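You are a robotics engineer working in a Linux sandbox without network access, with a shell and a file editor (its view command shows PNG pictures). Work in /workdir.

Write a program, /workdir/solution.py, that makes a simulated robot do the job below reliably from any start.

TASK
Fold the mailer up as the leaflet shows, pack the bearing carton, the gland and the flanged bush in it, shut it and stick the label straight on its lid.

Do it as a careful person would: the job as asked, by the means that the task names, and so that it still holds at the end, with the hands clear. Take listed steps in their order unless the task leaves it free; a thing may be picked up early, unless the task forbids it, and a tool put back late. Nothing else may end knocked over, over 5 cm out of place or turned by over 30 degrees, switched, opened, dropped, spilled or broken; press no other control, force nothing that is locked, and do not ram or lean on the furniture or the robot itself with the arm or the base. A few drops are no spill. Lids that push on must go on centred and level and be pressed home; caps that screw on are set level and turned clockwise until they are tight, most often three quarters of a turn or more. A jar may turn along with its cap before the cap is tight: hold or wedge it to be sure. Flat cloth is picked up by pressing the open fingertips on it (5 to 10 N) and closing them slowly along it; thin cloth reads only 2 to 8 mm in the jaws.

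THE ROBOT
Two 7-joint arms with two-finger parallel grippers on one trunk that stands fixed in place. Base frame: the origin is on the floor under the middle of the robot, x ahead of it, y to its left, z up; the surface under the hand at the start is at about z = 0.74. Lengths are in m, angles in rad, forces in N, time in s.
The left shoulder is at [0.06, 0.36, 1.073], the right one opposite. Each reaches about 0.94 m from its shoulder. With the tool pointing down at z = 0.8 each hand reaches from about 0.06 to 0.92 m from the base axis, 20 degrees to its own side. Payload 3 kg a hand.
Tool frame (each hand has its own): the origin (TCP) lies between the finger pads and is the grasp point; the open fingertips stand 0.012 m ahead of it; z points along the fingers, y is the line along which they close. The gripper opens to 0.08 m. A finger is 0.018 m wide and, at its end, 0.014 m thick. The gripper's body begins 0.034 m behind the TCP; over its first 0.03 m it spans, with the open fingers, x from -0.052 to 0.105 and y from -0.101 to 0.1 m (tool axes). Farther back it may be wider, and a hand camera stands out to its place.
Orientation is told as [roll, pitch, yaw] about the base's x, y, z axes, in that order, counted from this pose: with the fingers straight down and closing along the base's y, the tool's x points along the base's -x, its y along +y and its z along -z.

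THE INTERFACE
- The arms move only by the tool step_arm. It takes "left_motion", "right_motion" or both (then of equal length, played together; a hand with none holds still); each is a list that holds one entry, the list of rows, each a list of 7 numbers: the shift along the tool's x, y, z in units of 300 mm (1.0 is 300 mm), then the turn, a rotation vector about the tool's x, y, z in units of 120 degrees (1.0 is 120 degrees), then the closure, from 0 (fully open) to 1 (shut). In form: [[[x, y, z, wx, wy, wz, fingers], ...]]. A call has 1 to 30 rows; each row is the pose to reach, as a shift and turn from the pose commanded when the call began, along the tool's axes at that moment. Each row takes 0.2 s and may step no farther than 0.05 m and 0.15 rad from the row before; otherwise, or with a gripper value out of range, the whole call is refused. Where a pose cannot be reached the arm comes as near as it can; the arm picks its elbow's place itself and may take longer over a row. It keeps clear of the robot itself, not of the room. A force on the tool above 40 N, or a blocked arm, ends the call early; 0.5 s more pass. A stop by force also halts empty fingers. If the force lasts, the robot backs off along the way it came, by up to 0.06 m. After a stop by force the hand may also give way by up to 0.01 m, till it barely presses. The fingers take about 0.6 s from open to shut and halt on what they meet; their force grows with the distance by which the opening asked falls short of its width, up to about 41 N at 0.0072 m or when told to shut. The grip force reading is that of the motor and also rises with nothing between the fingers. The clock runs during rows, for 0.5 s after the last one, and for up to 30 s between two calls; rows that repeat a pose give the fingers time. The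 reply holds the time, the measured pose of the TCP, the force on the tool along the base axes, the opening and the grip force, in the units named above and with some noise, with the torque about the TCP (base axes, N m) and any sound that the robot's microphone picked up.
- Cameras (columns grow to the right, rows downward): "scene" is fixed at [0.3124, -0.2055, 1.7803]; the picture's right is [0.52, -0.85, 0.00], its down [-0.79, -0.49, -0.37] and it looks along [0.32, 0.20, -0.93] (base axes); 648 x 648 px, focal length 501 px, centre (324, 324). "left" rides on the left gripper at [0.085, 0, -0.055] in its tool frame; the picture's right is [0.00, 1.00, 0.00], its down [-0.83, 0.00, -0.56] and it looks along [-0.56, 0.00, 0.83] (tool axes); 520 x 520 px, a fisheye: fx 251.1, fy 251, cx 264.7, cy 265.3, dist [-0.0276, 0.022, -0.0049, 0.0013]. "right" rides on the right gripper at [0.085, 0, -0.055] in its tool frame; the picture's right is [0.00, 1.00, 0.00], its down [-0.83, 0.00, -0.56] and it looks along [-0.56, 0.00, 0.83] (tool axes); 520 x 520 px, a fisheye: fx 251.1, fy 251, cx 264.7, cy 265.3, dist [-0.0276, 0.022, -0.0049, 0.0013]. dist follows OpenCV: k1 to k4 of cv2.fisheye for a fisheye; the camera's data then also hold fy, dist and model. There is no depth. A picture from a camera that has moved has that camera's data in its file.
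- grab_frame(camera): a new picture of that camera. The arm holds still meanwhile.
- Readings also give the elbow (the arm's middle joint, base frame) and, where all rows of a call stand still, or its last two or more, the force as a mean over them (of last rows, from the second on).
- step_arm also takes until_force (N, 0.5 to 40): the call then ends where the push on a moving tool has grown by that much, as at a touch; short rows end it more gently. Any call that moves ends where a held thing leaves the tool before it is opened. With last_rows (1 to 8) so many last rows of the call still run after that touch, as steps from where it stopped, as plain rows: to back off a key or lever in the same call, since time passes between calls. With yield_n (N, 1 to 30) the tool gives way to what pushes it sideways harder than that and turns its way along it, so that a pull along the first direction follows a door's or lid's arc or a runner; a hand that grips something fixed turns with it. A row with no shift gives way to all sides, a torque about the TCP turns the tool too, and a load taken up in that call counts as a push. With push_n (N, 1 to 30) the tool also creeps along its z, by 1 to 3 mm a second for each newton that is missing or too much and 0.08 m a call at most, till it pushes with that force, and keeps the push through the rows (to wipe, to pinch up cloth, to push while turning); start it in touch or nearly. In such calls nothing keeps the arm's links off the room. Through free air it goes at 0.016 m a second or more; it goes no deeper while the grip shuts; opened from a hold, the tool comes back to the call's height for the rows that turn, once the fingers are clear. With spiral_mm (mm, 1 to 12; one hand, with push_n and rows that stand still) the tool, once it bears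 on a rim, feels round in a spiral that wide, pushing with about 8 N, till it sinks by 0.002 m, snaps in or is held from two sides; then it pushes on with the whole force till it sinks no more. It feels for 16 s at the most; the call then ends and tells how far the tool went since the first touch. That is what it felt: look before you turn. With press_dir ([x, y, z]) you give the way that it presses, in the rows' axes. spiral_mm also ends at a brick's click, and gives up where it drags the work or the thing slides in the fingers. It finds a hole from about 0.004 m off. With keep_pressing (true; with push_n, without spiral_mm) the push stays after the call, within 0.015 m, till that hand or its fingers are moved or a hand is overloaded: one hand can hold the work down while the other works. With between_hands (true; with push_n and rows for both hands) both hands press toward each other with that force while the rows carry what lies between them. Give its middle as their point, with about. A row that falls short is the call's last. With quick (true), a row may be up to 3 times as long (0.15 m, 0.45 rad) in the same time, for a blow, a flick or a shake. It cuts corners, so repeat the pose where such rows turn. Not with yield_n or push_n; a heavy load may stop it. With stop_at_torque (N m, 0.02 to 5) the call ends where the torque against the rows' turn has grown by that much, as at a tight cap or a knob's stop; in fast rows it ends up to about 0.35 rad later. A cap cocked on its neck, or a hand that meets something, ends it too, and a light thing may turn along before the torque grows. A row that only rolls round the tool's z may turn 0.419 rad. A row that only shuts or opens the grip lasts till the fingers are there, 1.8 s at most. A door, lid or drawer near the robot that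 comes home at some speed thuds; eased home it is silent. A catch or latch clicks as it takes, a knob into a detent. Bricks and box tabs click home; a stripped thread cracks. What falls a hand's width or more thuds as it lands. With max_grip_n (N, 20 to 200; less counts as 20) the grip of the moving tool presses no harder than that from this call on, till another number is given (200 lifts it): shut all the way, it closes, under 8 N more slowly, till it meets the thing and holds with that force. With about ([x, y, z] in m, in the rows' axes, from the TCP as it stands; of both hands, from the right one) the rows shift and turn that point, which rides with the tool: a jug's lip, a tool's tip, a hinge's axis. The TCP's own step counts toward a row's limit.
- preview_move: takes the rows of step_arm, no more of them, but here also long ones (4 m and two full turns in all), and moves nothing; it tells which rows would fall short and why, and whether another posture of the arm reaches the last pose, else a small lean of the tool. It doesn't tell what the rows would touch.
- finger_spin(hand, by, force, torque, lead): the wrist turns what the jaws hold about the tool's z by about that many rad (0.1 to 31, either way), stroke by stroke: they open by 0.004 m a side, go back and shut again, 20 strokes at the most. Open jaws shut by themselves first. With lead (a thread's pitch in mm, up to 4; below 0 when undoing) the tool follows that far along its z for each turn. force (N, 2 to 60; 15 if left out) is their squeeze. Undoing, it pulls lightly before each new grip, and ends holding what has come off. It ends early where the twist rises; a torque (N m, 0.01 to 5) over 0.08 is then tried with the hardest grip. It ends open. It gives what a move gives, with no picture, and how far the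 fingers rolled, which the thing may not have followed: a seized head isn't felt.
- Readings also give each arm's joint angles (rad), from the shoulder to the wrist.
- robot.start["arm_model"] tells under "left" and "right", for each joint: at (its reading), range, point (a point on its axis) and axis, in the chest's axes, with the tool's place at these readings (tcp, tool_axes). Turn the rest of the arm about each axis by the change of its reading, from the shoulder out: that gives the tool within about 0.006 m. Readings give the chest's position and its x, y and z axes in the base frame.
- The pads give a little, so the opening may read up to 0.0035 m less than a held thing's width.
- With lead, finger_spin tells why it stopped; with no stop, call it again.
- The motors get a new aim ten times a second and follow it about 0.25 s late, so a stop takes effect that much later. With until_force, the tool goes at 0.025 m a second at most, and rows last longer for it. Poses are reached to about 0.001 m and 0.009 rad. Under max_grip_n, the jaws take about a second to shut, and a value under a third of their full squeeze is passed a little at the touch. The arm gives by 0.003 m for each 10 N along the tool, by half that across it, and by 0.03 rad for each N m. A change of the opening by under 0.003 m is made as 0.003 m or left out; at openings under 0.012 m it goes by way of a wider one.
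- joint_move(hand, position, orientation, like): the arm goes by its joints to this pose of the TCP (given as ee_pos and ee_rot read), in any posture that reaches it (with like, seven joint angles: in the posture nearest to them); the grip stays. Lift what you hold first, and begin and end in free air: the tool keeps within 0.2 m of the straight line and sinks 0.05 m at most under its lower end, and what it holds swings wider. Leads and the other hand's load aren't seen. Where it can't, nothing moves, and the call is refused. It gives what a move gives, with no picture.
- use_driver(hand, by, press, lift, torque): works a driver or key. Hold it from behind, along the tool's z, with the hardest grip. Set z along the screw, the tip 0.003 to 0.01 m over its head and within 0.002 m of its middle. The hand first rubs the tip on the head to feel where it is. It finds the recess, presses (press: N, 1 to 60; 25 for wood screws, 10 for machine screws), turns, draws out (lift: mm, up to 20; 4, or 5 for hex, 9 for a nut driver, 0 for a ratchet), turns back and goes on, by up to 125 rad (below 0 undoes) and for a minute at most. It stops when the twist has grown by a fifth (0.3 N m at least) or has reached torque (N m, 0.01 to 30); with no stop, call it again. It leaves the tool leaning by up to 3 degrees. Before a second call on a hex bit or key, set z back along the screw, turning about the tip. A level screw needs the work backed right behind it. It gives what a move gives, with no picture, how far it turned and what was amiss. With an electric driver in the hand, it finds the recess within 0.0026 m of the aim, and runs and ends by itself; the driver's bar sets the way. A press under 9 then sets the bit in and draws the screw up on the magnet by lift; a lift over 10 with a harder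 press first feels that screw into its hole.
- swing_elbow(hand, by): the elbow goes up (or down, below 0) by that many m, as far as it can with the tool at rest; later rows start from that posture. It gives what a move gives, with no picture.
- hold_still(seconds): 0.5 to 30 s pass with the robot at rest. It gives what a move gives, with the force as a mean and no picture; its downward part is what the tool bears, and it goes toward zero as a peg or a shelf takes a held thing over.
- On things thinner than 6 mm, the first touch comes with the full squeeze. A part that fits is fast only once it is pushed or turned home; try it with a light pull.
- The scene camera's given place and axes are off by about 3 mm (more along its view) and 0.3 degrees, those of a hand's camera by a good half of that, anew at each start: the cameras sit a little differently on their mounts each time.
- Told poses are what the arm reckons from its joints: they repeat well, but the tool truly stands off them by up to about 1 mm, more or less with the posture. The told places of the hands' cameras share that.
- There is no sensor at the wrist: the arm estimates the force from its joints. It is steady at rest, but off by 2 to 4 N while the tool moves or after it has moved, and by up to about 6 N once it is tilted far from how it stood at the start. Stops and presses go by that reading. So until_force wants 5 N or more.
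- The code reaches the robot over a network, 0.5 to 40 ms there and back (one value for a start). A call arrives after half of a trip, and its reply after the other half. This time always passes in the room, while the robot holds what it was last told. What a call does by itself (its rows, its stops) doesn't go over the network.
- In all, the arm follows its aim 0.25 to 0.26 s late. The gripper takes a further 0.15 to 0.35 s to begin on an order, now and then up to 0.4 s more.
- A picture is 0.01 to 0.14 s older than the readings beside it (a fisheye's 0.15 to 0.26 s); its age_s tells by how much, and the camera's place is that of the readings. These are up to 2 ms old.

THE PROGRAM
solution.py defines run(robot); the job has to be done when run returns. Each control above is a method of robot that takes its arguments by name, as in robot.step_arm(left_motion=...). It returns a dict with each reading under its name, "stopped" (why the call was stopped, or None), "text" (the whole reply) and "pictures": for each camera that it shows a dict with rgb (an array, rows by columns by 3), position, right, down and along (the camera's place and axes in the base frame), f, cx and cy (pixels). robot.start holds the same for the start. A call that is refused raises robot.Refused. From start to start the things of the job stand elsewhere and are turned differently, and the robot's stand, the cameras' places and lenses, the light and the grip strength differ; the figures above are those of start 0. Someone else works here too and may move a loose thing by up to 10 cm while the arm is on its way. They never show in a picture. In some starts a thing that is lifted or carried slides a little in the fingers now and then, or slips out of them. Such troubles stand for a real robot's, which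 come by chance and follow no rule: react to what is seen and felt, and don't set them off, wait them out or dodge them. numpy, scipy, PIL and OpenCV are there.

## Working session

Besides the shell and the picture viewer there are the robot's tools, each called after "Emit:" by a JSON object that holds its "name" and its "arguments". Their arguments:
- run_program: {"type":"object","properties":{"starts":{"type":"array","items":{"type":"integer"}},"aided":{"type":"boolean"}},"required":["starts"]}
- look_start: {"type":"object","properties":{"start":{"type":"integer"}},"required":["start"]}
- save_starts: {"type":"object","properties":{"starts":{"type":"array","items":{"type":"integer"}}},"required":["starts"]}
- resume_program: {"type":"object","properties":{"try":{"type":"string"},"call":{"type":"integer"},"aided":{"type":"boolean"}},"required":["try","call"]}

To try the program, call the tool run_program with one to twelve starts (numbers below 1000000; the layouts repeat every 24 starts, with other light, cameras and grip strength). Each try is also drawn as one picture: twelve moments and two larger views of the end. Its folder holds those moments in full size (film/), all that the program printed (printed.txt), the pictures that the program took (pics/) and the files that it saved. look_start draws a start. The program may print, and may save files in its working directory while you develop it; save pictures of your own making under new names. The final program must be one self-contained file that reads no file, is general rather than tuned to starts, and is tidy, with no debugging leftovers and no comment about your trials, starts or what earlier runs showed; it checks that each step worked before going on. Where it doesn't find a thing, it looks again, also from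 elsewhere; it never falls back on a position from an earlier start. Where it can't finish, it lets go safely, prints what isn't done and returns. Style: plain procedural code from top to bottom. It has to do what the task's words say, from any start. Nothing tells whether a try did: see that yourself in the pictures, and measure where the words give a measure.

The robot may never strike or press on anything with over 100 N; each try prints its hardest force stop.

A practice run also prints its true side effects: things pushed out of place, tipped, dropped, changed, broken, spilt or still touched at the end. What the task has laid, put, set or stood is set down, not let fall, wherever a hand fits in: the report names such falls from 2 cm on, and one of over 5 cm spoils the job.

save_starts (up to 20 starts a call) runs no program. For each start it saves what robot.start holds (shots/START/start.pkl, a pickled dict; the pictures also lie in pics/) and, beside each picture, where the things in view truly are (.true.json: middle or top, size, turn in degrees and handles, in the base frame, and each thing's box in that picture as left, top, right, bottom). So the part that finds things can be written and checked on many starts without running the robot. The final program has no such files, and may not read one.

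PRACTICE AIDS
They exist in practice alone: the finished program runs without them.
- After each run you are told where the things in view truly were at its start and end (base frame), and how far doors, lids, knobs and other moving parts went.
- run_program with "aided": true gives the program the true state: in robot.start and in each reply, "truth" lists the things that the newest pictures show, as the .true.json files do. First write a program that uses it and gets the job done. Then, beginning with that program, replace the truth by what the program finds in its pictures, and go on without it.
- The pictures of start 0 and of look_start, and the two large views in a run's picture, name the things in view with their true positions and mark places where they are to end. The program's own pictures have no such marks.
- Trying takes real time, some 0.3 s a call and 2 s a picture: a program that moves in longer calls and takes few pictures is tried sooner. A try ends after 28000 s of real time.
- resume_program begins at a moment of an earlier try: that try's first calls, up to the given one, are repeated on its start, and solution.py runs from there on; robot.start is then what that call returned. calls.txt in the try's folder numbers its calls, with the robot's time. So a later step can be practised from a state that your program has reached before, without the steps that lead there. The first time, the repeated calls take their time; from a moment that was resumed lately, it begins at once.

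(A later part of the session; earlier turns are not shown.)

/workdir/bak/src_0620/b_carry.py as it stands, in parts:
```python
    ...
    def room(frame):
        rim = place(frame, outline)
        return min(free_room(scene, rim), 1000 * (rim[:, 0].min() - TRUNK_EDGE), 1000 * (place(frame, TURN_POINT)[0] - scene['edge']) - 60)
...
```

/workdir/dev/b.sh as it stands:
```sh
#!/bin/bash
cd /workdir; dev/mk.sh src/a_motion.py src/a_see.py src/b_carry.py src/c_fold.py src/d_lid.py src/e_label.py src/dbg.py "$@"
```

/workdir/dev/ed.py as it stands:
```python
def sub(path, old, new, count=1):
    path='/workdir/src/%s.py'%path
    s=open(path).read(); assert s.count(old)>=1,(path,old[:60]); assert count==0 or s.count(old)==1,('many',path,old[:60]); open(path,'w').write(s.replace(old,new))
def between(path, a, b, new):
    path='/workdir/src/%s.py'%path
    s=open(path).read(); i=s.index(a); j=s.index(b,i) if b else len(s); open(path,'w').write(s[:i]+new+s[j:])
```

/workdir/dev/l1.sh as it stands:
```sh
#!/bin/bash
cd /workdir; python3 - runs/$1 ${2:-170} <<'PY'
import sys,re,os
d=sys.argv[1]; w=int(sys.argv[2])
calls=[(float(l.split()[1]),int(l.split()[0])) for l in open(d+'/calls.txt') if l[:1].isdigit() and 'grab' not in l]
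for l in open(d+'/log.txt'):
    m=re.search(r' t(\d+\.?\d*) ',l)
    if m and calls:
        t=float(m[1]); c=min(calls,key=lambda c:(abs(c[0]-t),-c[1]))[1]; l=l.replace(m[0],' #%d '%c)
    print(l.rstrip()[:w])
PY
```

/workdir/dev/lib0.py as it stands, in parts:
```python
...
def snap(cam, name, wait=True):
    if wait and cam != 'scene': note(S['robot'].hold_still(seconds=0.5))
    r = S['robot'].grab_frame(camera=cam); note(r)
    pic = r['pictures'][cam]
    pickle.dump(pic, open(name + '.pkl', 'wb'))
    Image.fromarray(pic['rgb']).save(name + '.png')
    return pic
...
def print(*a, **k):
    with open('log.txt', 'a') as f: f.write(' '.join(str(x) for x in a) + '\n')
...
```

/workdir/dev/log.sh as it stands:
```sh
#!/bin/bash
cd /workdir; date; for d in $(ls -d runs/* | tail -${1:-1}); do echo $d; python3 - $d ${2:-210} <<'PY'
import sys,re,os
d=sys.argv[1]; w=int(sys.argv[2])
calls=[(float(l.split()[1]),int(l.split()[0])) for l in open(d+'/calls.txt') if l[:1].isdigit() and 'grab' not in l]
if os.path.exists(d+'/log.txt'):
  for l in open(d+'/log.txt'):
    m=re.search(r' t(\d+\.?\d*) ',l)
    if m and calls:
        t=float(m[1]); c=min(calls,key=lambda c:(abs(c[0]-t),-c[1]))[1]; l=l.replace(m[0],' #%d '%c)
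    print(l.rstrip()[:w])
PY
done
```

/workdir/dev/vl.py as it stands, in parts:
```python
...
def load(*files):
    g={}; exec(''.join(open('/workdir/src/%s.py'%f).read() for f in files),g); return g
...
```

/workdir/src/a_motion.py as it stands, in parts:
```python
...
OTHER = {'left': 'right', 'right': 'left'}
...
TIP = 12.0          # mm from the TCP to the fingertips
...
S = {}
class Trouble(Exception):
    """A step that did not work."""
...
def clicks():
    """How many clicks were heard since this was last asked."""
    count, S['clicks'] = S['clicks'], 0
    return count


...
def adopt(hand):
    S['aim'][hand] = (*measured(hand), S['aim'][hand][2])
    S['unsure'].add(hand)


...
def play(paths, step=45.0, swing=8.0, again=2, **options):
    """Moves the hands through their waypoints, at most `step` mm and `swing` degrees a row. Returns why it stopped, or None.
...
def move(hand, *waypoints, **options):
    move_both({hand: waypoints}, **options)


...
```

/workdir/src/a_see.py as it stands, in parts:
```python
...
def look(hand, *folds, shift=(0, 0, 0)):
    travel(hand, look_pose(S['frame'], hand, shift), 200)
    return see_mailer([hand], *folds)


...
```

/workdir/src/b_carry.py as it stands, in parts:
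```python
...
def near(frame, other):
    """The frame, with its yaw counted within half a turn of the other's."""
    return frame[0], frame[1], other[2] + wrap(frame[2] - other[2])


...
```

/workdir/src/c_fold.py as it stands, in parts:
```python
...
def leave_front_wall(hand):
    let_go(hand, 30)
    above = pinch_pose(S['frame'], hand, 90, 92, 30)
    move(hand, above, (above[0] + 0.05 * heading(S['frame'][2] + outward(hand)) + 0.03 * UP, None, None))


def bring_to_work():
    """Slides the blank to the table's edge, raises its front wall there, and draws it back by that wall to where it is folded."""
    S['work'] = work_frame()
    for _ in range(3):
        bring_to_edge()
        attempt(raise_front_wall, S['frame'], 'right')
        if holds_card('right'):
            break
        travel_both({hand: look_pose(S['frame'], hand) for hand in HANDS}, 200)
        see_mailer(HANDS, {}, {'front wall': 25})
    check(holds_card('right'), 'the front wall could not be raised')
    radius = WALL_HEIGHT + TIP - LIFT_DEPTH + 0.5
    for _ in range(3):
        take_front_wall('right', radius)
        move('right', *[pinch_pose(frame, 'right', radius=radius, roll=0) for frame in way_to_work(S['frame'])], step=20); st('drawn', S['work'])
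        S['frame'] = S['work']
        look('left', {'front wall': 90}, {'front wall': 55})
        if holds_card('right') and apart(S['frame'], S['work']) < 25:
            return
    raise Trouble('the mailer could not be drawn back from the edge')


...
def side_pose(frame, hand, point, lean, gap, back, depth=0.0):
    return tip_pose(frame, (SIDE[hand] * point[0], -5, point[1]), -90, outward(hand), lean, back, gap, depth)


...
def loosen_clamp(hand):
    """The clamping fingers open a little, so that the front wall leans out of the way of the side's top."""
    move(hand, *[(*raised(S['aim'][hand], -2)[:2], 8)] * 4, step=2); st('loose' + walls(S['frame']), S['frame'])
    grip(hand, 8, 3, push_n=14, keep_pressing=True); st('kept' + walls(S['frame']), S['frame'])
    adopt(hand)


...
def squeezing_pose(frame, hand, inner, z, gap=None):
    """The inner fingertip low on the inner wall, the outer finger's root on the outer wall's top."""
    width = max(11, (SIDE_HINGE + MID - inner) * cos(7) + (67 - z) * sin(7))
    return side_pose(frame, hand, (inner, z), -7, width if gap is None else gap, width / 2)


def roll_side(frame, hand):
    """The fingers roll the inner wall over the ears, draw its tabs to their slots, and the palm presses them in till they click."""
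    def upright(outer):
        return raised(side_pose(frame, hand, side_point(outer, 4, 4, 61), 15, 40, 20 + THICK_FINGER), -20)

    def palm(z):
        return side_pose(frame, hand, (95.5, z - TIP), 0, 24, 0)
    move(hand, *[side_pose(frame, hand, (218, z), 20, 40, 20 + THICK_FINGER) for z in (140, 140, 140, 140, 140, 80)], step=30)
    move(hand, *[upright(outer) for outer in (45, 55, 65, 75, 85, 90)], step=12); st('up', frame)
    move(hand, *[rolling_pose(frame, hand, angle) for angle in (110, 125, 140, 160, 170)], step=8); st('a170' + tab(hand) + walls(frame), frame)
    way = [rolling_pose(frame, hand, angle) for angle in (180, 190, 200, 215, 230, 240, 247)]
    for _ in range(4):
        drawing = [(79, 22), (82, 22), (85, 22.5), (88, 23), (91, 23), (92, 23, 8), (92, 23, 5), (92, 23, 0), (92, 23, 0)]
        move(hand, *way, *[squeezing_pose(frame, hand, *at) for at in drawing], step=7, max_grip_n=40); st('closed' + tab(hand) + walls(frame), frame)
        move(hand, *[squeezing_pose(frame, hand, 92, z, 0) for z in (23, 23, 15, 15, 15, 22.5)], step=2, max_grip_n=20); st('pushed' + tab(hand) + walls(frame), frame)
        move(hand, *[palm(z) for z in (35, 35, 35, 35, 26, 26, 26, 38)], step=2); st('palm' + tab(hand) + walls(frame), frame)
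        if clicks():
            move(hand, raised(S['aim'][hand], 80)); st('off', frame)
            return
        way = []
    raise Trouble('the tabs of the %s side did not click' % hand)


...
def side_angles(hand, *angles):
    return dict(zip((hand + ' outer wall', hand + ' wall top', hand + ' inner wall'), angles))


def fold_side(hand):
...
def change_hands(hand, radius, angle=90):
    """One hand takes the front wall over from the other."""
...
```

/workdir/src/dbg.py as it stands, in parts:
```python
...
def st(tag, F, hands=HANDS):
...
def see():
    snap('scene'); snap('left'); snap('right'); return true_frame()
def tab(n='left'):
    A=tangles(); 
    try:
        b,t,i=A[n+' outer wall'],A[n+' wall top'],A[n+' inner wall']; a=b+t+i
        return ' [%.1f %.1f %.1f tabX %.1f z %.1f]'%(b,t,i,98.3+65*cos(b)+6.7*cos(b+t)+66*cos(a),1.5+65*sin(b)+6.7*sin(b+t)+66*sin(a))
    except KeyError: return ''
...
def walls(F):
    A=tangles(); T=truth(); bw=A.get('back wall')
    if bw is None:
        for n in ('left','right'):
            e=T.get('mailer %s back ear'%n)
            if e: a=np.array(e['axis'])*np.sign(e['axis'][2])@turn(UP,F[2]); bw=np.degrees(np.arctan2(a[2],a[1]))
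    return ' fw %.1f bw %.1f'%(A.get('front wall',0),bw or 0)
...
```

Emit:
{"name": "resume_program", "arguments": {"try": "141_start95", "call": 177, "aided": true}}

```text
start 95: the program ran to its end; ended at 357 s after 37 calls; force stops 0; side effects: sp box left side is still touched; sp box left inner is still touched; sp box front is still touched; sp box right back ear is still touched; picture: runs/142_start95/film.png
truly, at the start (base frame, m): mailer middle [0.43, -0.171, 0.741], turned -68.0 degrees; bearing carton middle [0.467, 0.119, 0.748], turned 156.0 degrees; mailer inside top [0.433, -0.17, 0.743], turned -68.0 degrees; gland middle [0.359, 0.158, 0.748], turned -62.0 degrees; flanged bush middle [0.305, 0.226, 0.749], turned -11.0 degrees; label middle [0.496, -0.522, 0.815], turned -87.0 degrees; mailer left lid wing middle [0.555, 0.001, 0.741], turned to 0.0 degrees (shut 90.0, open 0.0); mailer left back ear middle [0.467, -0.025, 0.741], turned to 0.0 degrees (shut 90.0, open 0.0); mailer right back ear middle [0.559, -0.249, 0.741], turned to 0.0 degrees (shut 90.0, open 0.0); mailer right inner wall middle [0.507, -0.358, 0.741], turned to 0.0 degrees (shut 90.0, open 0.0); mailer right wall top middle [0.493, -0.326, 0.741], turned to 0.0 degrees (shut 90.0, open 0.0); label feeder middle [0.539, -0.52, 0.777], turned -87.0 degrees; mailer right lid wing middle [0.64, -0.204, 0.741], turned to 0.0 degrees (shut 90.0, open 0.0); mailer right outer wall middle [0.48, -0.292, 0.741], turned to -0.0 degrees (shut 90.0, open 0.0); mailer tuck flap middle [0.677, -0.069, 0.741], turned to -0.0 degrees (shut 90.0, open 0.0); mailer lid middle [0.597, -0.102, 0.741], turned to -0.0 degrees (shut 90.0, open 0.0)
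truly, at the end (base frame, m): mailer middle [0.48, 0.093, 0.741], turned -91.0 degrees; bearing carton middle [0.63, 0.34, 0.748], turned 178.0 degrees; mailer inside top [0.484, 0.093, 0.743], turned -91.0 degrees; gland middle [0.391, 0.479, 0.748], turned -10.0 degrees; flanged bush middle [0.552, 0.42, 0.749], turned 25.0 degrees; label middle [0.496, -0.522, 0.815], turned -87.0 degrees; mailer left inner wall middle [0.482, 0.183, 0.777], turned to 106.3 degrees (shut 90.0, open 0.0); mailer left outer wall middle [0.482, 0.192, 0.774], turned to 89.7 degrees (shut 90.0, open 0.0); mailer left front ear middle [0.447, 0.189, 0.774], turned to 89.5 degrees (shut 90.0, open 0.0); mailer right front ear middle [0.444, -0.002, 0.774], turned to 87.3 degrees (shut 90.0, open 0.0); mailer left wall top middle [0.482, 0.189, 0.808], turned to 69.8 degrees (shut 90.0, open 0.0); mailer left back ear middle [0.515, 0.188, 0.773], turned to 89.5 degrees (shut 90.0, open 0.0); mailer front wall middle [0.419, 0.094, 0.774], turned to 86.4 degrees (shut 90.0, open 0.0); mailer right outer wall middle [0.478, -0.038, 0.742], turned to 0.5 degrees (shut 90.0, open 0.0); mailer right back ear middle [0.512, -0.002, 0.773], turned to 90.5 degrees (shut 90.0, open 0.0); mailer right wall top middle [0.477, -0.074, 0.742], turned to 0.4 degrees (shut 90.0, open 0.0)
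truly, parts that move: mailer left lid wing turns from 90 (shut) to 0 (open) degrees: 0 at the start, 0 to 1.4 on the way, 1.3 at the end; mailer left back ear turns from 90 (shut) to 0 (open) degrees: 0 at the start, 0 to 172 on the way, 89.5 at the end; mailer right back ear turns from 90 (shut) to 0 (open) degrees: 0 at the start, 0 to 172 on the way, 90.5 at the end; mailer right inner wall turns from 90 (shut) to 0 (open) degrees: 0 at the start, 0 to 0.1 on the way, 0.1 at the end; mailer right wall top turns from 90 (shut) to 0 (open) degrees: 0 at the start, 0 to 0.4 on the way, 0.4 at the end; mailer right lid wing turns from 90 (shut) to 0 (open) degrees: 0 at the start, 0 to 1.4 on the way, 1.4 at the end; mailer right outer wall turns from 90 (shut) to 0 (open) degrees: -0 at the start, -0 to 7.7 on the way, 0.5 at the end; mailer tuck flap turns from 90 (shut) to 0 (open) degrees: -0 at the start, -0 to -0 on the way, -0 at the end
The mailer is folded, packed, shut and labelled.
```

```bash
cd /workdir && dev/log.sh 1 200
```

```text
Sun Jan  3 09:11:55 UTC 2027
runs/142_start95
loose fw 88.1 bw 88.6 #178 L(-180.9 -25.4 232.6) F(-0 1 0) g79.6 R(76.8 -57.7 34.4) F(-0 -3 11) g7.9 M(0.4 0.2 0.2)
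kept fw 88.1 bw 88.7 #179 L(-180.9 -25.4 232.7) F(-0 1 0) g79.6 R(76.7 -57.7 34.2) F(0 -3 14) g7.9 M(0.4 0.2 0.2)
up #181 L(-127.3 -5.6 116.6) F(-2 -1 -2) g39.2 R(76.4 -57.5 34.3) F(-0 -3 16) g7.9 M(0.4 1.0 0.0)
a170 [90.4 69.1 9.6 tabX 26.8 z 81.3] fw 88.1 bw 88.9 #182 L(-97.5 -6.1 80.1) F(-3 -2 2) g39.2 R(76.3 -57.5 34.3) F(-0 -2 13) g7.9 M(0.3 1.0 0.0)
a180 [89.2 80.1 8.8 tabX 26.7 z 69.9] fw 88.1 bw 88.9 #183 L(-90.1 -6.3 78.0) F(-0 -0 3) g28.8 R(76.3 -57.5 34.3) F(1 -3 16) g7.9 M(0.5 1.0 0.0)
a190 [89.4 90.0 8.4 tabX 26.9 z 57.6] fw 88.0 bw 88.9 #184 L(-89.3 -5.9 74.0) F(-1 -1 2) g28.4 R(76.1 -57.5 34.3) F(-1 -3 15) g7.9 M(0.3 1.0 -0.0)
a200 [89.8 98.6 9.3 tabX 29.0 z 45.5] fw 88.1 bw 88.9 #185 L(-89.6 -6.1 71.2) F(-1 1 2) g25.9 R(76.1 -57.5 34.3) F(0 -2 15) g7.9 M(0.3 1.0 -0.0)
a215 [90.2 99.6 22.0 tabX 35.4 z 30.6] fw 88.1 bw 88.9 #186 L(-85.9 -6.0 64.1) F(-0 -1 3) g31.0 R(76.1 -57.5 34.3) F(0 -3 16) g7.9 M(0.3 1.0 -0.0)
a230 [90.3 99.6 39.7 tabX 48.6 z 15.1] fw 88.1 bw 88.9 #190 L(-83.4 -5.9 50.4) F(2 -1 0) g34.2 R(76.1 -57.4 34.3) F(0 -3 16) g7.9 M(0.3 1.0 -0.0)
a240 [90.3 99.4 49.8 tabX 57.9 z 8.5] fw 88.1 bw 88.7 #194 L(-83.6 -6.2 40.3) F(3 -3 0) g34.2 R(76.1 -57.4 34.3) F(-1 -2 13) g7.9 M(0.3 0.9 -0.1)
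a247 [90.2 99.3 57.1 tabX 65.3 z 4.8] fw 88.1 bw 88.7 #198 L(-86.8 -6.2 37.5) F(3 -2 -1) g31.3 R(76.3 -57.5 34.2) F(3 -3 17) g7.9 M(0.2 1.0 -0.1)
STOP stopped in row 1 (left hand): the held thing left the tool; the commanded pose is now the  [] [[2.796, -0.51, -2.477, 2.428, -0.934, 0.532, 1.115], [0.328, 0.536, 0.398, 2.354, -0.18, 0.206, -0.7
d79 [88.9 87.0 76.4 tabX 72.8 z 4.1] fw 87.2 bw 88.9 #203 L(-89.9 -5.3 35.9) F(2 -2 -0) g26.6 R(75.9 -57.3 34.0) F(-1 -2 14) g7.9 M(-1.1 2.2 -0.4)
d82 [89.0 86.3 79.5 tabX 75.5 z 3.3] fw 87.0 bw 88.9 #207 L(-91.9 -4.6 36.0) F(3 0 -1) g23.8 R(76.0 -57.2 33.9) F(-2 -1 14) g7.9 M(-1.9 2.3 -0.5)
STOP stopped in row 1 (left hand): the held thing left the tool; the commanded pose is now the  [] [[2.704, -0.541, -2.402, 2.426, -1.005, 0.559, 1.148], [0.328, 0.536, 0.398, 2.354, -0.182, 0.208, -0
d85 [89.1 78.2 91.4 tabX 79.9 z 3.2] fw 86.5 bw 89.4 #212 L(-93.4 -5.3 36.1) F(1 0 2) g20.2 R(76.0 -57.7 33.8) F(-1 -2 14) g7.9 M(-2.1 2.3 -0.3)
d88 [89.3 74.1 97.9 tabX 82.7 z 3.2] fw 86.5 bw 89.4 #213 L(-94.5 -4.8 36.4) F(3 -0 0) g17.6 R(75.8 -57.7 33.8) F(-2 -1 14) g7.9 M(-2.2 2.3 -0.4)
d91 [89.7 69.8 106.3 tabX 87.5 z 3.0] fw 86.4 bw 89.4 #214 L(-96.0 -4.9 37.0) F(4 0 4) g14.4 R(75.8 -57.7 33.8) F(-0 -2 14) g7.9 M(-2.2 2.4 -0.4)
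== STAGE done, 3 left #214 M(-2.2 2.4 -0.4)
```

```bash
cd /workdir && python3 - <<'E'
import sys; sys.path.insert(0,'dev')
from ed import *
sub('c_fold',"""S['frame'])
    adopt(hand)


def rolling_pose""","""S['frame'])
    S['unsure'].add(hand)


def rolling_pose""")
between('c_fold',"    way = [rolling_pose(frame, hand, angle) for angle in (180","    raise Trouble('the tabs of","""    move(hand, *[rolling_pose(frame, hand, angle) for angle in (180, 190, 200, 215, 230, 240, 247)], step=7, max_grip_n=40)
    hold = S['aim'][OTHER[hand]]
    drawing = [(79, 22), (82, 22), (85, 22.5), (88, 23), (91, 23), (92, 23, 8), (92, 23, 5), (92, 23, 0), (92, 23, 0)]
    for _ in range(4):
        stop = play({hand: [squeezing_pose(frame, hand, *at) for at in drawing]}, step=7, max_grip_n=40); st('closed' + tab(hand) + walls(frame), frame)
        stop = stop or play({hand: [squeezing_pose(frame, hand, 92, z, 0) for z in (23, 23, 15, 15, 15, 22.5)]}, step=2, max_grip_n=20); st('pushed' + tab(hand) + walls(frame), frame)
        stop = stop or play({hand: [palm(z) for z in (35, 35, 35, 35, 26, 26, 26, 38)]}, step=2); st('palm' + tab(hand) + walls(frame), frame)
        if stop:
            play({OTHER[hand]: [hold]}, 3, 2)
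        if clicks():
            move(hand, palm(38), palm(118)); st('off', frame)
            return
""")
E
grep -n -A24 "^def roll_side" src/c_fold.py | tail -16 | cut -c1-150
cat > src/t1.py <<'E'
def stand_clear(): pass
STOP_AT=3
def FIRST():
    loosen_clamp('right')
    roll_side(S['frame'],'left')
E
dev/b.sh src/t1.py
```

```text
249-    move(hand, *[rolling_pose(frame, hand, angle) for angle in (110, 125, 140, 160, 170)], step=8); st('a170' + tab(hand) + walls(frame), frame)
250-    move(hand, *[rolling_pose(frame, hand, angle) for angle in (180, 190, 200, 215, 230, 240, 247)], step=7, max_grip_n=40)
251-    hold = S['aim'][OTHER[hand]]
252-    drawing = [(79, 22), (82, 22), (85, 22.5), (88, 23), (91, 23), (92, 23, 8), (92, 23, 5), (92, 23, 0), (92, 23, 0)]
253-    for _ in range(4):
254-        stop = play({hand: [squeezing_pose(frame, hand, *at) for at in drawing]}, step=7, max_grip_n=40); st('closed' + tab(hand) + walls(frame), 
255-        stop = stop or play({hand: [squeezing_pose(frame, hand, 92, z, 0) for z in (23, 23, 15, 15, 15, 22.5)]}, step=2, max_grip_n=20); st('pushe
256-        stop = stop or play({hand: [palm(z) for z in (35, 35, 35, 35, 26, 26, 26, 38)]}, step=2); st('palm' + tab(hand) + walls(frame), frame)
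257-        if stop:
258-            play({OTHER[hand]: [hold]}, 3, 2)
259-        if clicks():
260-            move(hand, palm(38), palm(118)); st('off', frame)
261-            return
262-    raise Trouble('the tabs of the %s side did not click' % hand)
263-
264-
```

Emit:
{"name": "resume_program", "arguments": {"try": "141_start95", "call": 178, "aided": true}}

```text
start 95: the program ran to its end; ended at 344 s after 10 calls; force stops 0; side effects: sp box front is still touched; sp box right back ear is still touched; picture: runs/143_start95/film.png
truly, at the start (base frame, m): mailer middle [0.43, -0.171, 0.741], turned -68.0 degrees; bearing carton middle [0.467, 0.119, 0.748], turned 156.0 degrees; mailer inside top [0.433, -0.17, 0.743], turned -68.0 degrees; gland middle [0.359, 0.158, 0.748], turned -62.0 degrees; flanged bush middle [0.305, 0.226, 0.749], turned -11.0 degrees; label middle [0.496, -0.522, 0.815], turned -87.0 degrees; mailer left lid wing middle [0.555, 0.001, 0.741], turned to 0.0 degrees (shut 90.0, open 0.0); mailer left back ear middle [0.467, -0.025, 0.741], turned to 0.0 degrees (shut 90.0, open 0.0); mailer right back ear middle [0.559, -0.249, 0.741], turned to 0.0 degrees (shut 90.0, open 0.0); mailer right inner wall middle [0.507, -0.358, 0.741], turned to 0.0 degrees (shut 90.0, open 0.0); mailer right wall top middle [0.493, -0.326, 0.741], turned to 0.0 degrees (shut 90.0, open 0.0); label feeder middle [0.539, -0.52, 0.777], turned -87.0 degrees; mailer right lid wing middle [0.64, -0.204, 0.741], turned to 0.0 degrees (shut 90.0, open 0.0); mailer right outer wall middle [0.48, -0.292, 0.741], turned to -0.0 degrees (shut 90.0, open 0.0); mailer tuck flap middle [0.677, -0.069, 0.741], turned to -0.0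 degrees (shut 90.0, open 0.0); mailer lid middle [0.597, -0.102, 0.741], turned to -0.0 degrees (shut 90.0, open 0.0)
truly, at the end (base frame, m): mailer middle [0.479, 0.092, 0.741], turned -91.0 degrees; bearing carton middle [0.63, 0.34, 0.748], turned 178.0 degrees; mailer inside top [0.483, 0.092, 0.743], turned -91.0 degrees; gland middle [0.391, 0.479, 0.748], turned -10.0 degrees; flanged bush middle [0.552, 0.42, 0.749], turned 25.0 degrees; label middle [0.496, -0.522, 0.815], turned -87.0 degrees; mailer right front ear middle [0.444, -0.004, 0.774], turned to 87.2 degrees (shut 90.0, open 0.0); mailer left wall top middle [0.481, 0.187, 0.807], turned to 89.1 degrees (shut 90.0, open 0.0); mailer left lid wing middle [0.543, 0.203, 0.864], turned to 1.3 degrees (shut 90.0, open 0.0); mailer front wall middle [0.419, 0.093, 0.774], turned to 87.2 degrees (shut 90.0, open 0.0); mailer left inner wall middle [0.481, 0.184, 0.775], turned to 90.3 degrees (shut 90.0, open 0.0); mailer left outer wall middle [0.481, 0.191, 0.774], turned to 89.6 degrees (shut 90.0, open 0.0); mailer right outer wall middle [0.478, -0.039, 0.742], turned to 0.4 degrees (shut 90.0, open 0.0); mailer left front ear middle [0.446, 0.188, 0.774], turned to 89.5 degrees (shut 90.0, open 0.0); mailer left back ear middle [0.514, 0.187, 0.774], turned to 89.5 degrees (shut 90.0, open 0.0); mailer right back ear middle [0.512, -0.003, 0.774], turned to 90.7 degrees (shut 90.0, open 0.0)
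truly, parts that move: mailer left lid wing turns from 90 (shut) to 0 (open) degrees: 0 at the start, 0 to 1.3 on the way, 1.3 at the end; mailer left back ear turns from 90 (shut) to 0 (open) degrees: 0 at the start, 0 to 90.8 on the way, 89.5 at the end; mailer right back ear turns from 90 (shut) to 0 (open) degrees: 0 at the start, 0 to 91.8 on the way, 90.7 at the end; mailer right inner wall turns from 90 (shut) to 0 (open) degrees: 0 at the start, 0 to 0.1 on the way, 0.1 at the end; mailer right wall top turns from 90 (shut) to 0 (open) degrees: 0 at the start, 0 to 0.4 on the way, 0.4 at the end; mailer right lid wing turns from 90 (shut) to 0 (open) degrees: 0 at the start, 0 to 1.4 on the way, 1.4 at the end; mailer right outer wall turns from 90 (shut) to 0 (open) degrees: -0 at the start, -0 to 0.7 on the way, 0.4 at the end; mailer tuck flap turns from 90 (shut) to 0 (open) degrees: -0 at the start, -0 to -0 on the way, -0 at the end
The mailer is folded, packed, shut and labelled.
```

```bash
cd /workdir && dev/log.sh 1 200
```

```text
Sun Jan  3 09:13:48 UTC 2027
runs/143_start95
loose fw 88.1 bw 88.6 #179 L(-180.9 -25.4 232.6) F(-1 1 0) g79.6 R(76.7 -57.8 34.6) F(-0 -2 11) g7.9 M(0.4 0.2 0.2)
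kept fw 88.1 bw 88.7 #180 L(-180.9 -25.4 232.7) F(-0 1 0) g79.6 R(76.6 -57.8 34.3) F(0 -3 14) g7.9 M(0.4 0.2 0.2)
up #182 L(-126.9 -6.1 116.8) F(-2 -1 -2) g39.2 R(76.5 -57.5 34.3) F(0 -4 15) g7.9 M(0.2 0.5 0.2)
a170 [90.4 69.9 9.4 tabX 26.6 z 80.6] fw 88.2 bw 88.3 #183 L(-97.4 -6.2 80.2) F(-3 -2 2) g39.2 R(76.5 -57.5 34.3) F(1 -3 15) g7.9 M(0.2 0.5 0.2)
closed [90.4 73.0 107.1 tabX 92.0 z 2.4] fw 87.2 bw 88.3 #185 L(-96.2 -5.3 38.0) F(3 0 1) g10.4 R(75.9 -57.7 34.2) F(0 -3 14) g7.9 M(-1.0 1.6 -0.2)
pushed [90.4 80.0 100.4 tabX 92.2 z 1.6] fw 87.2 bw 88.3 #186 L(-96.2 -5.1 37.2) F(3 1 2) g10.4 R(75.8 -57.7 34.2) F(0 -3 14) g7.9 M(-1.0 1.6 -0.2)  heard: click, click
palm [89.6 89.1 90.3 tabX 90.9 z 0.7] fw 87.2 bw 88.3 #187 L(-95.3 -6.5 38.1) F(2 0 -3) g23.8 R(75.8 -57.6 34.2) F(0 -3 14) g7.9 M(-1.1 1.6 -0.2)
off #188 L(-95.8 -6.2 118.1) F(1 0 -2) g23.8 R(75.8 -57.7 34.2) F(0 -3 14) g7.9 M(-1.1 1.6 -0.2)
== STAGE done, 3 left #188 M(-1.1 1.6 -0.2)
```

```bash
cd /workdir && cat > src/t1.py <<'E'
def stand_clear(): pass
STOP_AT=3
def entries(d):
    f=open('/workdir/runs/%s/aims.pkl'%d,'rb'); out=[]
    while True:
        try: out.append(pickle.load(f))
        except EOFError: return out
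def recall():
    E=entries('141_start95'); near=lambda t:min(E,key=lambda e:abs(e[0]-t))[2]
    S.update(near(321.9)); S['room']=np.load('/workdir/runs/141_start95/room.npy').astype(np.float32)
def FIRST():
    frame=S['frame']; hand='left'; hold=S['aim']['right']
    S['aim']['left']=(*S['aim']['left'][:2],22)
    adopt('left'); adopt('right'); see(); st('after stop'+tab(hand)+walls(frame),frame)
    play({'right':[hold]},3,2); st('restored'+tab(hand)+walls(frame),frame)
    def palm(z):
        return side_pose(frame, hand, (95.5, z - TIP), 0, 24, 0)
    drawing = [(79, 22), (82, 22), (85, 22.5), (88, 23), (91, 23), (92, 23, 8), (92, 23, 5), (92, 23, 0), (92, 23, 0)]
    for _ in range(4):
        stop = play({hand: [squeezing_pose(frame, hand, *at) for at in drawing]}, step=7, max_grip_n=40); st('closed' + tab(hand) + walls(frame), frame)
        stop = stop or play({hand: [squeezing_pose(frame, hand, 92, z, 0) for z in (23, 23, 15, 15, 15, 22.5)]}, step=2, max_grip_n=20); st('pushed' + tab(hand) + walls(frame), frame)
        stop = stop or play({hand: [palm(z) for z in (35, 35, 35, 35, 26, 26, 26, 38)]}, step=2); st('palm' + tab(hand) + walls(frame), frame)
        if clicks(): break
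E
dev/b.sh src/t1.py
```

```text
(no output)
```

Emit:
{"name": "resume_program", "arguments": {"try": "141_start95", "call": 184, "aided": true}}

```text
start 95: the program ran to its end; ended at 376 s after 18 calls; force stops 1, the hardest at 40 N; side effects: sp box left inner is still touched; sp box front is still touched; sp box right front ear is still touched; picture: runs/144_start95/film.png
truly, at the start (base frame, m): mailer middle [0.43, -0.171, 0.741], turned -68.0 degrees; bearing carton middle [0.467, 0.119, 0.748], turned 156.0 degrees; mailer inside top [0.433, -0.17, 0.743], turned -68.0 degrees; gland middle [0.359, 0.158, 0.748], turned -62.0 degrees; flanged bush middle [0.305, 0.226, 0.749], turned -11.0 degrees; label middle [0.496, -0.522, 0.815], turned -87.0 degrees; mailer left lid wing middle [0.555, 0.001, 0.741], turned to 0.0 degrees (shut 90.0, open 0.0); mailer left back ear middle [0.467, -0.025, 0.741], turned to 0.0 degrees (shut 90.0, open 0.0); mailer right back ear middle [0.559, -0.249, 0.741], turned to 0.0 degrees (shut 90.0, open 0.0); mailer right inner wall middle [0.507, -0.358, 0.741], turned to 0.0 degrees (shut 90.0, open 0.0); mailer right wall top middle [0.493, -0.326, 0.741], turned to 0.0 degrees (shut 90.0, open 0.0); label feeder middle [0.539, -0.52, 0.777], turned -87.0 degrees; mailer right lid wing middle [0.64, -0.204, 0.741], turned to 0.0 degrees (shut 90.0, open 0.0); mailer right outer wall middle [0.48, -0.292, 0.741], turned to -0.0 degrees (shut 90.0, open 0.0); mailer tuck flap middle [0.677, -0.069, 0.741], turned to -0.0 degrees (shut 90.0, open 0.0); mailer lid middle [0.597, -0.102, 0.741], turned to -0.0 degrees (shut 90.0, open 0.0)
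truly, at the end (base frame, m): mailer middle [0.481, 0.092, 0.742], turned -90.0 degrees; bearing carton middle [0.63, 0.34, 0.748], turned 178.0 degrees; mailer inside top [0.485, 0.092, 0.743], turned -90.0 degrees; flanged bush middle [0.552, 0.42, 0.749], turned 25.0 degrees; label middle [0.496, -0.522, 0.815], turned -87.0 degrees; mailer left outer wall middle [0.481, 0.191, 0.774], turned to 89.1 degrees (shut 90.0, open 0.0); mailer left inner wall middle [0.481, 0.178, 0.777], turned to 94.1 degrees (shut 90.0, open 0.0); mailer left front ear middle [0.445, 0.187, 0.775], turned to 89.4 degrees (shut 90.0, open 0.0); mailer left wall top middle [0.481, 0.188, 0.808], turned to 73.7 degrees (shut 90.0, open 0.0); mailer right front ear middle [0.444, -0.01, 0.775], turned to 74.1 degrees (shut 90.0, open 0.0); mailer front wall middle [0.419, 0.092, 0.774], turned to 84.7 degrees (shut 90.0, open 0.0); mailer right outer wall middle [0.481, -0.039, 0.742], turned to 0.2 degrees (shut 90.0, open 0.0); mailer right back ear middle [0.519, -0.011, 0.776], turned to 72.3 degrees (shut 90.0, open 0.0); mailer right wall top middle [0.481, -0.075, 0.742], turned to 0.3 degrees (shut 90.0, open 0.0); mailer back wall middle [0.544, 0.092, 0.774], turned to 82.5 degrees (shut 90.0, open 0.0); mailer left lid wing middle [0.556, 0.203, 0.864], turned to 1.3 degrees (shut 90.0, open 0.0)
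truly, parts that move: mailer left lid wing turns from 90 (shut) to 0 (open) degrees: 0 at the start, 0 to 1.3 on the way, 1.3 at the end; mailer left back ear turns from 90 (shut) to 0 (open) degrees: 0 at the start, 0 to 90.8 on the way, 89.3 at the end; mailer right back ear turns from 90 (shut) to 0 (open) degrees: 0 at the start, 0 to 92.1 on the way, 72.3 at the end; mailer right inner wall turns from 90 (shut) to 0 (open) degrees: 0 at the start, 0 to 0.1 on the way, 0.1 at the end; mailer right wall top turns from 90 (shut) to 0 (open) degrees: 0 at the start, 0 to 0.4 on the way, 0.3 at the end; mailer right lid wing turns from 90 (shut) to 0 (open) degrees: 0 at the start, 0 to 1.4 on the way, 1.4 at the end; mailer right outer wall turns from 90 (shut) to 0 (open) degrees: -0 at the start, -0 to 0.7 on the way, 0.2 at the end; mailer tuck flap turns from 90 (shut) to 0 (open) degrees: -0 at the start, -0 to -0 on the way, -0 at the end
The mailer is folded, packed, shut and labelled.
```

```bash
cd /workdir && dev/log.sh 1 200
```

```text
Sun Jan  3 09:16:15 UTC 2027
runs/144_start95
after stop [89.7 69.6 106.7 tabX 87.8 z 3.0] fw 82.8 bw 82.6 #188 L(-93.2 -5.4 36.7) F(-1 -0 0) g14.4 R(75.6 -57.4 34.3) F(-0 0 2) g7.9 M(0.6 4.4 0.6)
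restored [89.7 69.6 106.7 tabX 87.8 z 3.0] fw 85.0 bw 82.6 #190 L(-93.2 -5.7 36.6) F(0 -0 -1) g14.4 R(77.0 -56.4 34.0) F(-1 3 12) g7.9 M(0.5 4.1 0.7)
closed [90.1 67.7 112.3 tabX 92.1 z 3.0] fw 85.6 bw 82.6 #191 L(-96.3 -5.3 36.3) F(2 -1 2) g10.4 R(77.0 -57.2 33.8) F(-2 0 11) g7.9 M(-1.2 3.9 0.2)
pushed [90.3 68.7 111.3 tabX 92.1 z 2.9] fw 85.6 bw 82.7 #192 L(-96.3 -5.7 36.2) F(2 -1 1) g10.4 R(77.1 -57.2 33.8) F(-2 0 12) g7.9 M(-1.4 3.5 0.4)
palm [89.1 74.6 94.2 tabX 79.1 z 3.8] fw 85.7 bw 82.6 #193 L(-95.3 -5.5 37.6) F(1 -1 -2) g23.8 R(77.3 -57.2 33.8) F(-2 0 11) g7.9 M(-1.3 3.4 0.4)
closed [90.3 67.4 112.6 tabX 92.1 z 3.0] fw 85.3 bw 82.6 #194 L(-96.2 -5.6 36.6) F(3 -2 1) g10.4 R(77.1 -57.7 33.8) F(-4 0 10) g7.9 M(-1.3 3.3 0.4)
pushed [90.3 69.1 110.9 tabX 92.0 z 2.9] fw 85.3 bw 82.7 #195 L(-96.2 -5.3 36.4) F(4 -1 0) g10.4 R(76.9 -57.8 33.8) F(-2 -1 13) g7.9 M(-1.4 3.4 0.3)
palm [89.1 76.7 92.0 tabX 78.9 z 3.6] fw 85.2 bw 82.8 #196 L(-95.3 -5.7 37.7) F(2 -1 -2) g23.8 R(77.1 -57.8 33.8) F(-1 -1 12) g7.9 M(-1.4 3.3 0.4)
closed [90.3 67.4 112.6 tabX 92.1 z 3.0] fw 85.4 bw 82.6 #197 L(-96.6 -5.9 36.8) F(2 -1 2) g10.4 R(77.1 -57.7 33.8) F(-2 -2 12) g7.9 M(-1.5 3.3 0.4)
pushed [90.3 68.9 111.1 tabX 92.0 z 2.9] fw 85.4 bw 82.7 #198 L(-96.7 -5.9 36.5) F(3 -1 2) g10.4 R(77.0 -57.7 33.8) F(-3 -0 10) g7.9 M(-1.5 3.3 0.4)
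palm [89.1 75.0 93.4 tabX 78.6 z 3.9] fw 85.4 bw 82.6 #199 L(-95.1 -5.5 37.5) F(2 2 0) g23.8 R(77.2 -57.7 33.8) F(-1 -1 11) g7.9 M(-1.4 3.3 0.4)
closed [90.2 67.7 112.3 tabX 92.1 z 3.0] fw 84.7 bw 82.6 #200 L(-96.6 -5.9 36.5) F(5 0 1) g10.4 R(76.9 -58.1 33.7) F(-3 -2 12) g7.9 M(-1.4 3.3 0.4)
pushed [90.3 69.0 111.0 tabX 92.0 z 2.9] fw 84.7 bw 82.7 #201 L(-96.6 -5.5 36.3) F(5 -0 3) g10.4 R(76.7 -58.0 33.7) F(-1 -1 12) g7.9 M(-1.4 3.3 0.4)
palm [89.1 73.7 94.1 tabX 78.0 z 4.2] fw 84.7 bw 82.5 #202 L(-94.7 -5.8 38.2) F(4 1 -2) g23.8 R(76.8 -58.0 33.7) F(-1 -2 12) g7.9 M(-1.5 3.3 0.4)
== STAGE done, 3 left #202 M(-1.5 3.3 0.4)
```

```bash
cd /workdir && python3 - <<'E'
s=open('src/t1.py').read()
s=s[:s.index("    for _ in range(4):")]+"""    for low in (15,13,11,9):
        stop = play({hand: [squeezing_pose(frame, hand, *at) for at in drawing]}, step=7, max_grip_n=40); st('closed' + tab(hand) + walls(frame), frame)
        stop = play({hand: [squeezing_pose(frame, hand, 92, z, 0) for z in (23, 23, low, low, low)]}, step=2, max_grip_n=20); st('low' + tab(hand) + walls(frame), frame)
        snap('right','R_%02d'%low); snap('left','L_%02d'%low)
        play({hand: [squeezing_pose(frame, hand, 92, 22.5, 0)]}, step=2); st('pushed' + tab(hand) + walls(frame), frame)
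        if clicks(): break
        drawing=drawing[-2:]
"""
open('src/t1.py','w').write(s)
E
dev/b.sh src/t1.py
```

```text
(no output)
```

Emit:
{"name": "resume_program", "arguments": {"try": "141_start95", "call": 184, "aided": true}}

```text
start 95: the program ran to its end; ended at 362 s after 27 calls; force stops 1, the hardest at 40 N; side effects: sp box left side is still touched; sp box left inner is still touched; sp box front is still touched; sp box right front ear is still touched; sp box left roll is still touched; picture: runs/145_start95/film.png
truly, at the start (base frame, m): mailer middle [0.43, -0.171, 0.741], turned -68.0 degrees; bearing carton middle [0.467, 0.119, 0.748], turned 156.0 degrees; mailer inside top [0.433, -0.17, 0.743], turned -68.0 degrees; gland middle [0.359, 0.158, 0.748], turned -62.0 degrees; flanged bush middle [0.305, 0.226, 0.749], turned -11.0 degrees; label middle [0.496, -0.522, 0.815], turned -87.0 degrees; mailer left lid wing middle [0.555, 0.001, 0.741], turned to 0.0 degrees (shut 90.0, open 0.0); mailer left back ear middle [0.467, -0.025, 0.741], turned to 0.0 degrees (shut 90.0, open 0.0); mailer right back ear middle [0.559, -0.249, 0.741], turned to 0.0 degrees (shut 90.0, open 0.0); mailer right inner wall middle [0.507, -0.358, 0.741], turned to 0.0 degrees (shut 90.0, open 0.0); mailer right wall top middle [0.493, -0.326, 0.741], turned to 0.0 degrees (shut 90.0, open 0.0); label feeder middle [0.539, -0.52, 0.777], turned -87.0 degrees; mailer right lid wing middle [0.64, -0.204, 0.741], turned to 0.0 degrees (shut 90.0, open 0.0); mailer right outer wall middle [0.48, -0.292, 0.741], turned to -0.0 degrees (shut 90.0, open 0.0); mailer tuck flap middle [0.677, -0.069, 0.741], turned to -0.0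 degrees (shut 90.0, open 0.0); mailer lid middle [0.597, -0.102, 0.741], turned to -0.0 degrees (shut 90.0, open 0.0)
truly, at the end (base frame, m): mailer middle [0.481, 0.092, 0.742], turned -90.0 degrees; bearing carton middle [0.63, 0.34, 0.748], turned 178.0 degrees; flanged bush middle [0.552, 0.42, 0.749], turned 25.0 degrees; label middle [0.496, -0.522, 0.815], turned -87.0 degrees; mailer left inner wall middle [0.481, 0.184, 0.776], turned to 97.0 degrees (shut 90.0, open 0.0); mailer left outer wall middle [0.481, 0.19, 0.775], turned to 90.4 degrees (shut 90.0, open 0.0); mailer left front ear middle [0.446, 0.187, 0.775], turned to 90.0 degrees (shut 90.0, open 0.0); mailer left wall top middle [0.481, 0.187, 0.807], turned to 83.4 degrees (shut 90.0, open 0.0); mailer right front ear middle [0.445, -0.009, 0.775], turned to 76.2 degrees (shut 90.0, open 0.0); mailer left back ear middle [0.517, 0.187, 0.776], turned to 90.0 degrees (shut 90.0, open 0.0); mailer front wall middle [0.419, 0.092, 0.774], turned to 85.4 degrees (shut 90.0, open 0.0); mailer right outer wall middle [0.48, -0.039, 0.742], turned to 0.4 degrees (shut 90.0, open 0.0); mailer right back ear middle [0.518, -0.011, 0.775], turned to 71.9 degrees (shut 90.0, open 0.0); mailer right wall top middle [0.48, -0.075, 0.742], turned to 0.4 degrees (shut 90.0, open 0.0); mailer back wall middle [0.543, 0.092, 0.774], turned to 84.0 degrees (shut 90.0, open 0.0); mailer left lid wing middle [0.553, 0.203, 0.864], turned to 1.3 degrees (shut 90.0, open 0.0)
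truly, parts that move: mailer left lid wing turns from 90 (shut) to 0 (open) degrees: 0 at the start, 0 to 1.3 on the way, 1.3 at the end; mailer left back ear turns from 90 (shut) to 0 (open) degrees: 0 at the start, 0 to 90 on the way, 90 at the end; mailer right back ear turns from 90 (shut) to 0 (open) degrees: 0 at the start, 0 to 90.1 on the way, 71.9 at the end; mailer right inner wall turns from 90 (shut) to 0 (open) degrees: 0 at the start, 0 to 0 on the way, 0 at the end; mailer right wall top turns from 90 (shut) to 0 (open) degrees: 0 at the start, 0 to 0.4 on the way, 0.4 at the end; mailer right lid wing turns from 90 (shut) to 0 (open) degrees: 0 at the start, 0 to 0 on the way, 0 at the end; mailer right outer wall turns from 90 (shut) to 0 (open) degrees: -0 at the start, -0 to 0.4 on the way, 0.4 at the end; mailer tuck flap turns from 90 (shut) to 0 (open) degrees: -0 at the start, -0 to -0 on the way, -0 at the end
The mailer is folded, packed, shut and labelled.
```

```bash
cd /workdir && dev/log.sh 1 200
```

```text
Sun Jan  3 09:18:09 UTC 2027
runs/145_start95
after stop [89.7 69.6 106.7 tabX 87.8 z 3.0] fw 82.8 bw 82.6 #188 L(-93.2 -5.4 36.7) F(-0 -0 0) g14.4 R(75.6 -57.4 34.3) F(-0 0 1) g7.9 M(0.6 4.4 0.6)
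restored [89.7 69.6 106.7 tabX 87.8 z 3.0] fw 84.6 bw 82.6 #190 L(-93.2 -5.6 36.6) F(-1 -1 -1) g14.4 R(76.7 -56.3 34.3) F(-1 3 12) g7.9 M(0.6 4.1 0.7)
closed [90.3 66.7 113.2 tabX 92.0 z 3.1] fw 85.2 bw 82.6 #191 L(-96.0 -5.3 36.4) F(2 -2 1) g10.4 R(76.3 -57.5 33.9) F(-4 1 10) g7.9 M(-0.8 3.5 0.0)
low [90.4 68.4 111.6 tabX 92.1 z 2.9] fw 85.2 bw 82.6 #192 L(-96.1 -5.6 36.2) F(-2 -6 26) g10.4 R(76.4 -57.7 33.9) F(-3 2 10) g7.9 M(-1.2 3.1 0.2)
pushed [90.3 71.3 108.8 tabX 92.1 z 2.6] fw 85.2 bw 82.9 #197 L(-96.2 -5.3 35.9) F(3 -2 -0) g10.4 R(76.5 -57.7 33.9) F(-3 1 10) g7.9 M(-1.2 3.2 0.2)
closed [90.4 70.9 109.2 tabX 92.1 z 2.6] fw 85.2 bw 82.9 #198 L(-96.5 -5.6 36.0) F(3 -1 0) g10.4 R(76.4 -57.7 33.9) F(-3 2 9) g7.9 M(-1.4 3.1 0.2)
low [90.4 74.4 105.8 tabX 92.1 z 2.3] fw 85.2 bw 83.0 #199 L(-96.4 -5.3 35.8) F(-1 -4 29) g10.4 R(76.4 -57.8 33.8) F(-3 1 10) g7.9 M(-1.4 3.2 0.2)
pushed [90.3 78.3 102.1 tabX 92.2 z 1.8] fw 85.2 bw 83.4 #204 L(-96.5 -5.2 35.4) F(3 -2 3) g10.4 R(76.4 -57.8 33.8) F(-2 0 12) g7.9 M(-1.5 3.2 0.2)
closed [90.4 77.7 102.7 tabX 92.2 z 1.9] fw 85.2 bw 83.5 #205 L(-96.5 -5.2 36.3) F(0 -2 1) g10.4 R(76.6 -57.7 33.8) F(-3 1 10) g7.9 M(-1.6 3.2 0.2)
low [90.4 80.6 99.7 tabX 92.0 z 1.6] fw 85.3 bw 83.6 #206 L(-96.6 -5.2 35.1) F(-4 -6 35) g10.8 R(76.5 -57.8 33.8) F(-3 2 10) g7.9 M(-1.7 3.1 0.2)  heard: click, click
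pushed [90.4 83.4 97.0 tabX 92.1 z 1.2] fw 85.4 bw 84.0 #211 L(-96.5 -5.3 35.2) F(1 0 -0) g10.8 R(76.7 -57.6 33.8) F(-2 1 10) g7.9 M(-1.6 3.1 0.2)
== STAGE done, 3 left #211 M(-1.6 3.1 0.2)
```

```bash
cd /workdir && python3 - <<'E'
import pickle,glob
for d in ('141_start79','141_start76','141_start80'):
    out=[]
    for f in sorted(glob.glob('runs/%s/v*_mailer.pkl'%d)):
        raw,last,k,_=pickle.load(open(f,'rb'))
        T={t['name']:t.get('now') for t in last['truth']}
        if last['time']>300: out.append('%d:%s/%s'%(last['time'],T.get('mailer back wall'),T.get('mailer front wall')))
    print(d,*out)
E
dev/l1.sh 141_start79 200 | grep -A4 "^a170" | tail -5; dev/l1.sh 141_start80 200 | grep -A4 "^a170" | tail -5
```

```text
141_start79 314:87.6/92.3 342:86.2/88.3 380:86.5/88.7 396:86.2/88.3 420:89.2/88.6 436:None/None 441:89.3/88.9 461:None/None 466:89.3/89.0 485:None/None 490:89.3/89.0 522:89.3/89.0 586:None/None 620:91.1/89.2 657:90.8/None
141_start76 308:90.5/92.3 324:90.3/92.3 352:86.4/88.6 391:86.6/88.9 406:86.4/88.9 435:89.2/88.6 452:None/None 458:89.2/88.9 478:None/None 483:89.3/89.0 502:None/None 508:89.3/89.0 540:89.3/89.0 606:None/None 638:91.1/89.2 674:90.8/None
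141_start80 302:89.7/92.3 328:90.2/87.0 367:90.0/88.1 383:89.9/88.1 407:89.9/88.6 424:None/89.0 429:89.9/89.0 447:None/None 452:89.9/89.1 470:None/None 476:89.9/89.1 507:89.9/89.1 571:None/None 607:91.2/89.2 643:90.8/None
a170 [90.4 65.8 9.4 tabX 27.8 z 85.6] fw 88.0 bw 86.0 #222 L(-77.1 -60.7 47.0) F(-2 0 2) g2.9 R(97.7 -4.5 80.9) F(4 0 2) g39.6 M(-2.5 1.1 0.5)
closed [90.4 73.6 106.6 tabX 92.1 z 2.3] fw 87.6 bw 86.6 #223 L(-75.3 -60.6 46.8) F(4 2 2) g2.9 R(94.8 -4.3 39.3) F(-4 -1 4) g10.1 M(-0.1 1.1 -0.0)
pushed [90.4 80.3 100.0 tabX 92.0 z 1.6] fw 87.6 bw 87.1 #224 L(-75.4 -60.5 46.8) F(3 1 2) g2.9 R(94.8 -4.2 38.5) F(-4 1 6) g10.5 M(-0.1 1.1 -0.0)  heard: click, click
palm [89.6 89.1 90.3 tabX 90.9 z 0.7] fw 88.4 bw 90.0 #225 L(-76.3 -60.9 46.7) F(-0 -2 6) g2.9 R(95.5 -5.2 37.9) F(-1 0 -1) g23.7 M(-0.9 -0.1 0.1) tilt1
off #226 L(-76.2 -60.7 46.7) F(1 -0 0) g2.9 R(95.4 -4.9 117.9) F(-1 -0 -1) g23.7 M(-0.8 0.3 -0.1) tilt1
a170 [90.4 69.3 8.6 tabX 26.9 z 82.2] fw 87.9 bw 90.0 #217 L(-77.7 -61.0 46.8) F(-4 0 1) g2.9 R(96.2 -5.3 80.6) F(2 0 2) g39.5 M(-1.6 0.1 0.4)
closed [90.4 73.7 106.5 tabX 92.1 z 2.3] fw 87.5 bw 90.0 #218 L(-76.7 -60.7 46.7) F(1 0 -0) g2.9 R(94.2 -5.7 38.7) F(0 1 6) g10.4 M(-0.4 0.1 0.3)
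pushed [90.4 80.0 100.4 tabX 92.2 z 1.6] fw 87.6 bw 90.0 #219 L(-76.8 -60.8 46.7) F(-0 -0 -0) g2.9 R(94.4 -5.8 35.9) F(0 1 3) g10.7 M(-0.3 -0.2 0.1)  heard: click, click
palm [89.6 89.2 90.2 tabX 90.9 z 0.6] fw 88.5 bw 90.6 #220 L(-76.8 -61.0 46.8) F(-0 2 -0) g2.9 R(93.7 -6.0 37.8) F(-0 1 -0) g23.7 M(-0.3 -0.9 0.0) tilt1
off #221 L(-77.0 -60.8 46.7) F(-1 1 2) g2.9 R(94.7 -6.2 117.1) F(-0 1 -1) g23.7 M(-0.5 -0.9 -0.0) tilt1
```

```bash
cd /workdir && python3 - <<'E'
import sys; sys.path.insert(0,'dev')
from ed import *
sub('c_fold',"""    for _ in range(4):
        stop = play({hand: [squeezing_pose""","""    for pushing in ([15] * 3, [12] * 18, [11] * 18, [10] * 18):
        stop = play({hand: [squeezing_pose""")
sub('c_fold',"(23, 23, 15, 15, 15, 22.5)","(23, 23, *pushing, 22.5)")
s=open('src/t1.py').read()
c=open('src/c_fold.py').read()
s=s[:s.index("    for low in")]+c[c.index("    for pushing in"):c.index("    raise Trouble('the tabs of")]
s=s.replace("def FIRST","def FIRST0")+"""
def FIRST():
    FIRST0()
    look('left', side_angles('left', 90, 90, 90))
    change_hands('left', 45, 87.5)
    fold_side('right')
    leave_front_wall('left'); see(); st('end'+walls(S['frame']),S['frame'])
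"""
open('src/t1.py','w').write(s)
E
dev/b.sh src/t1.py
```

```text
(no output)
```

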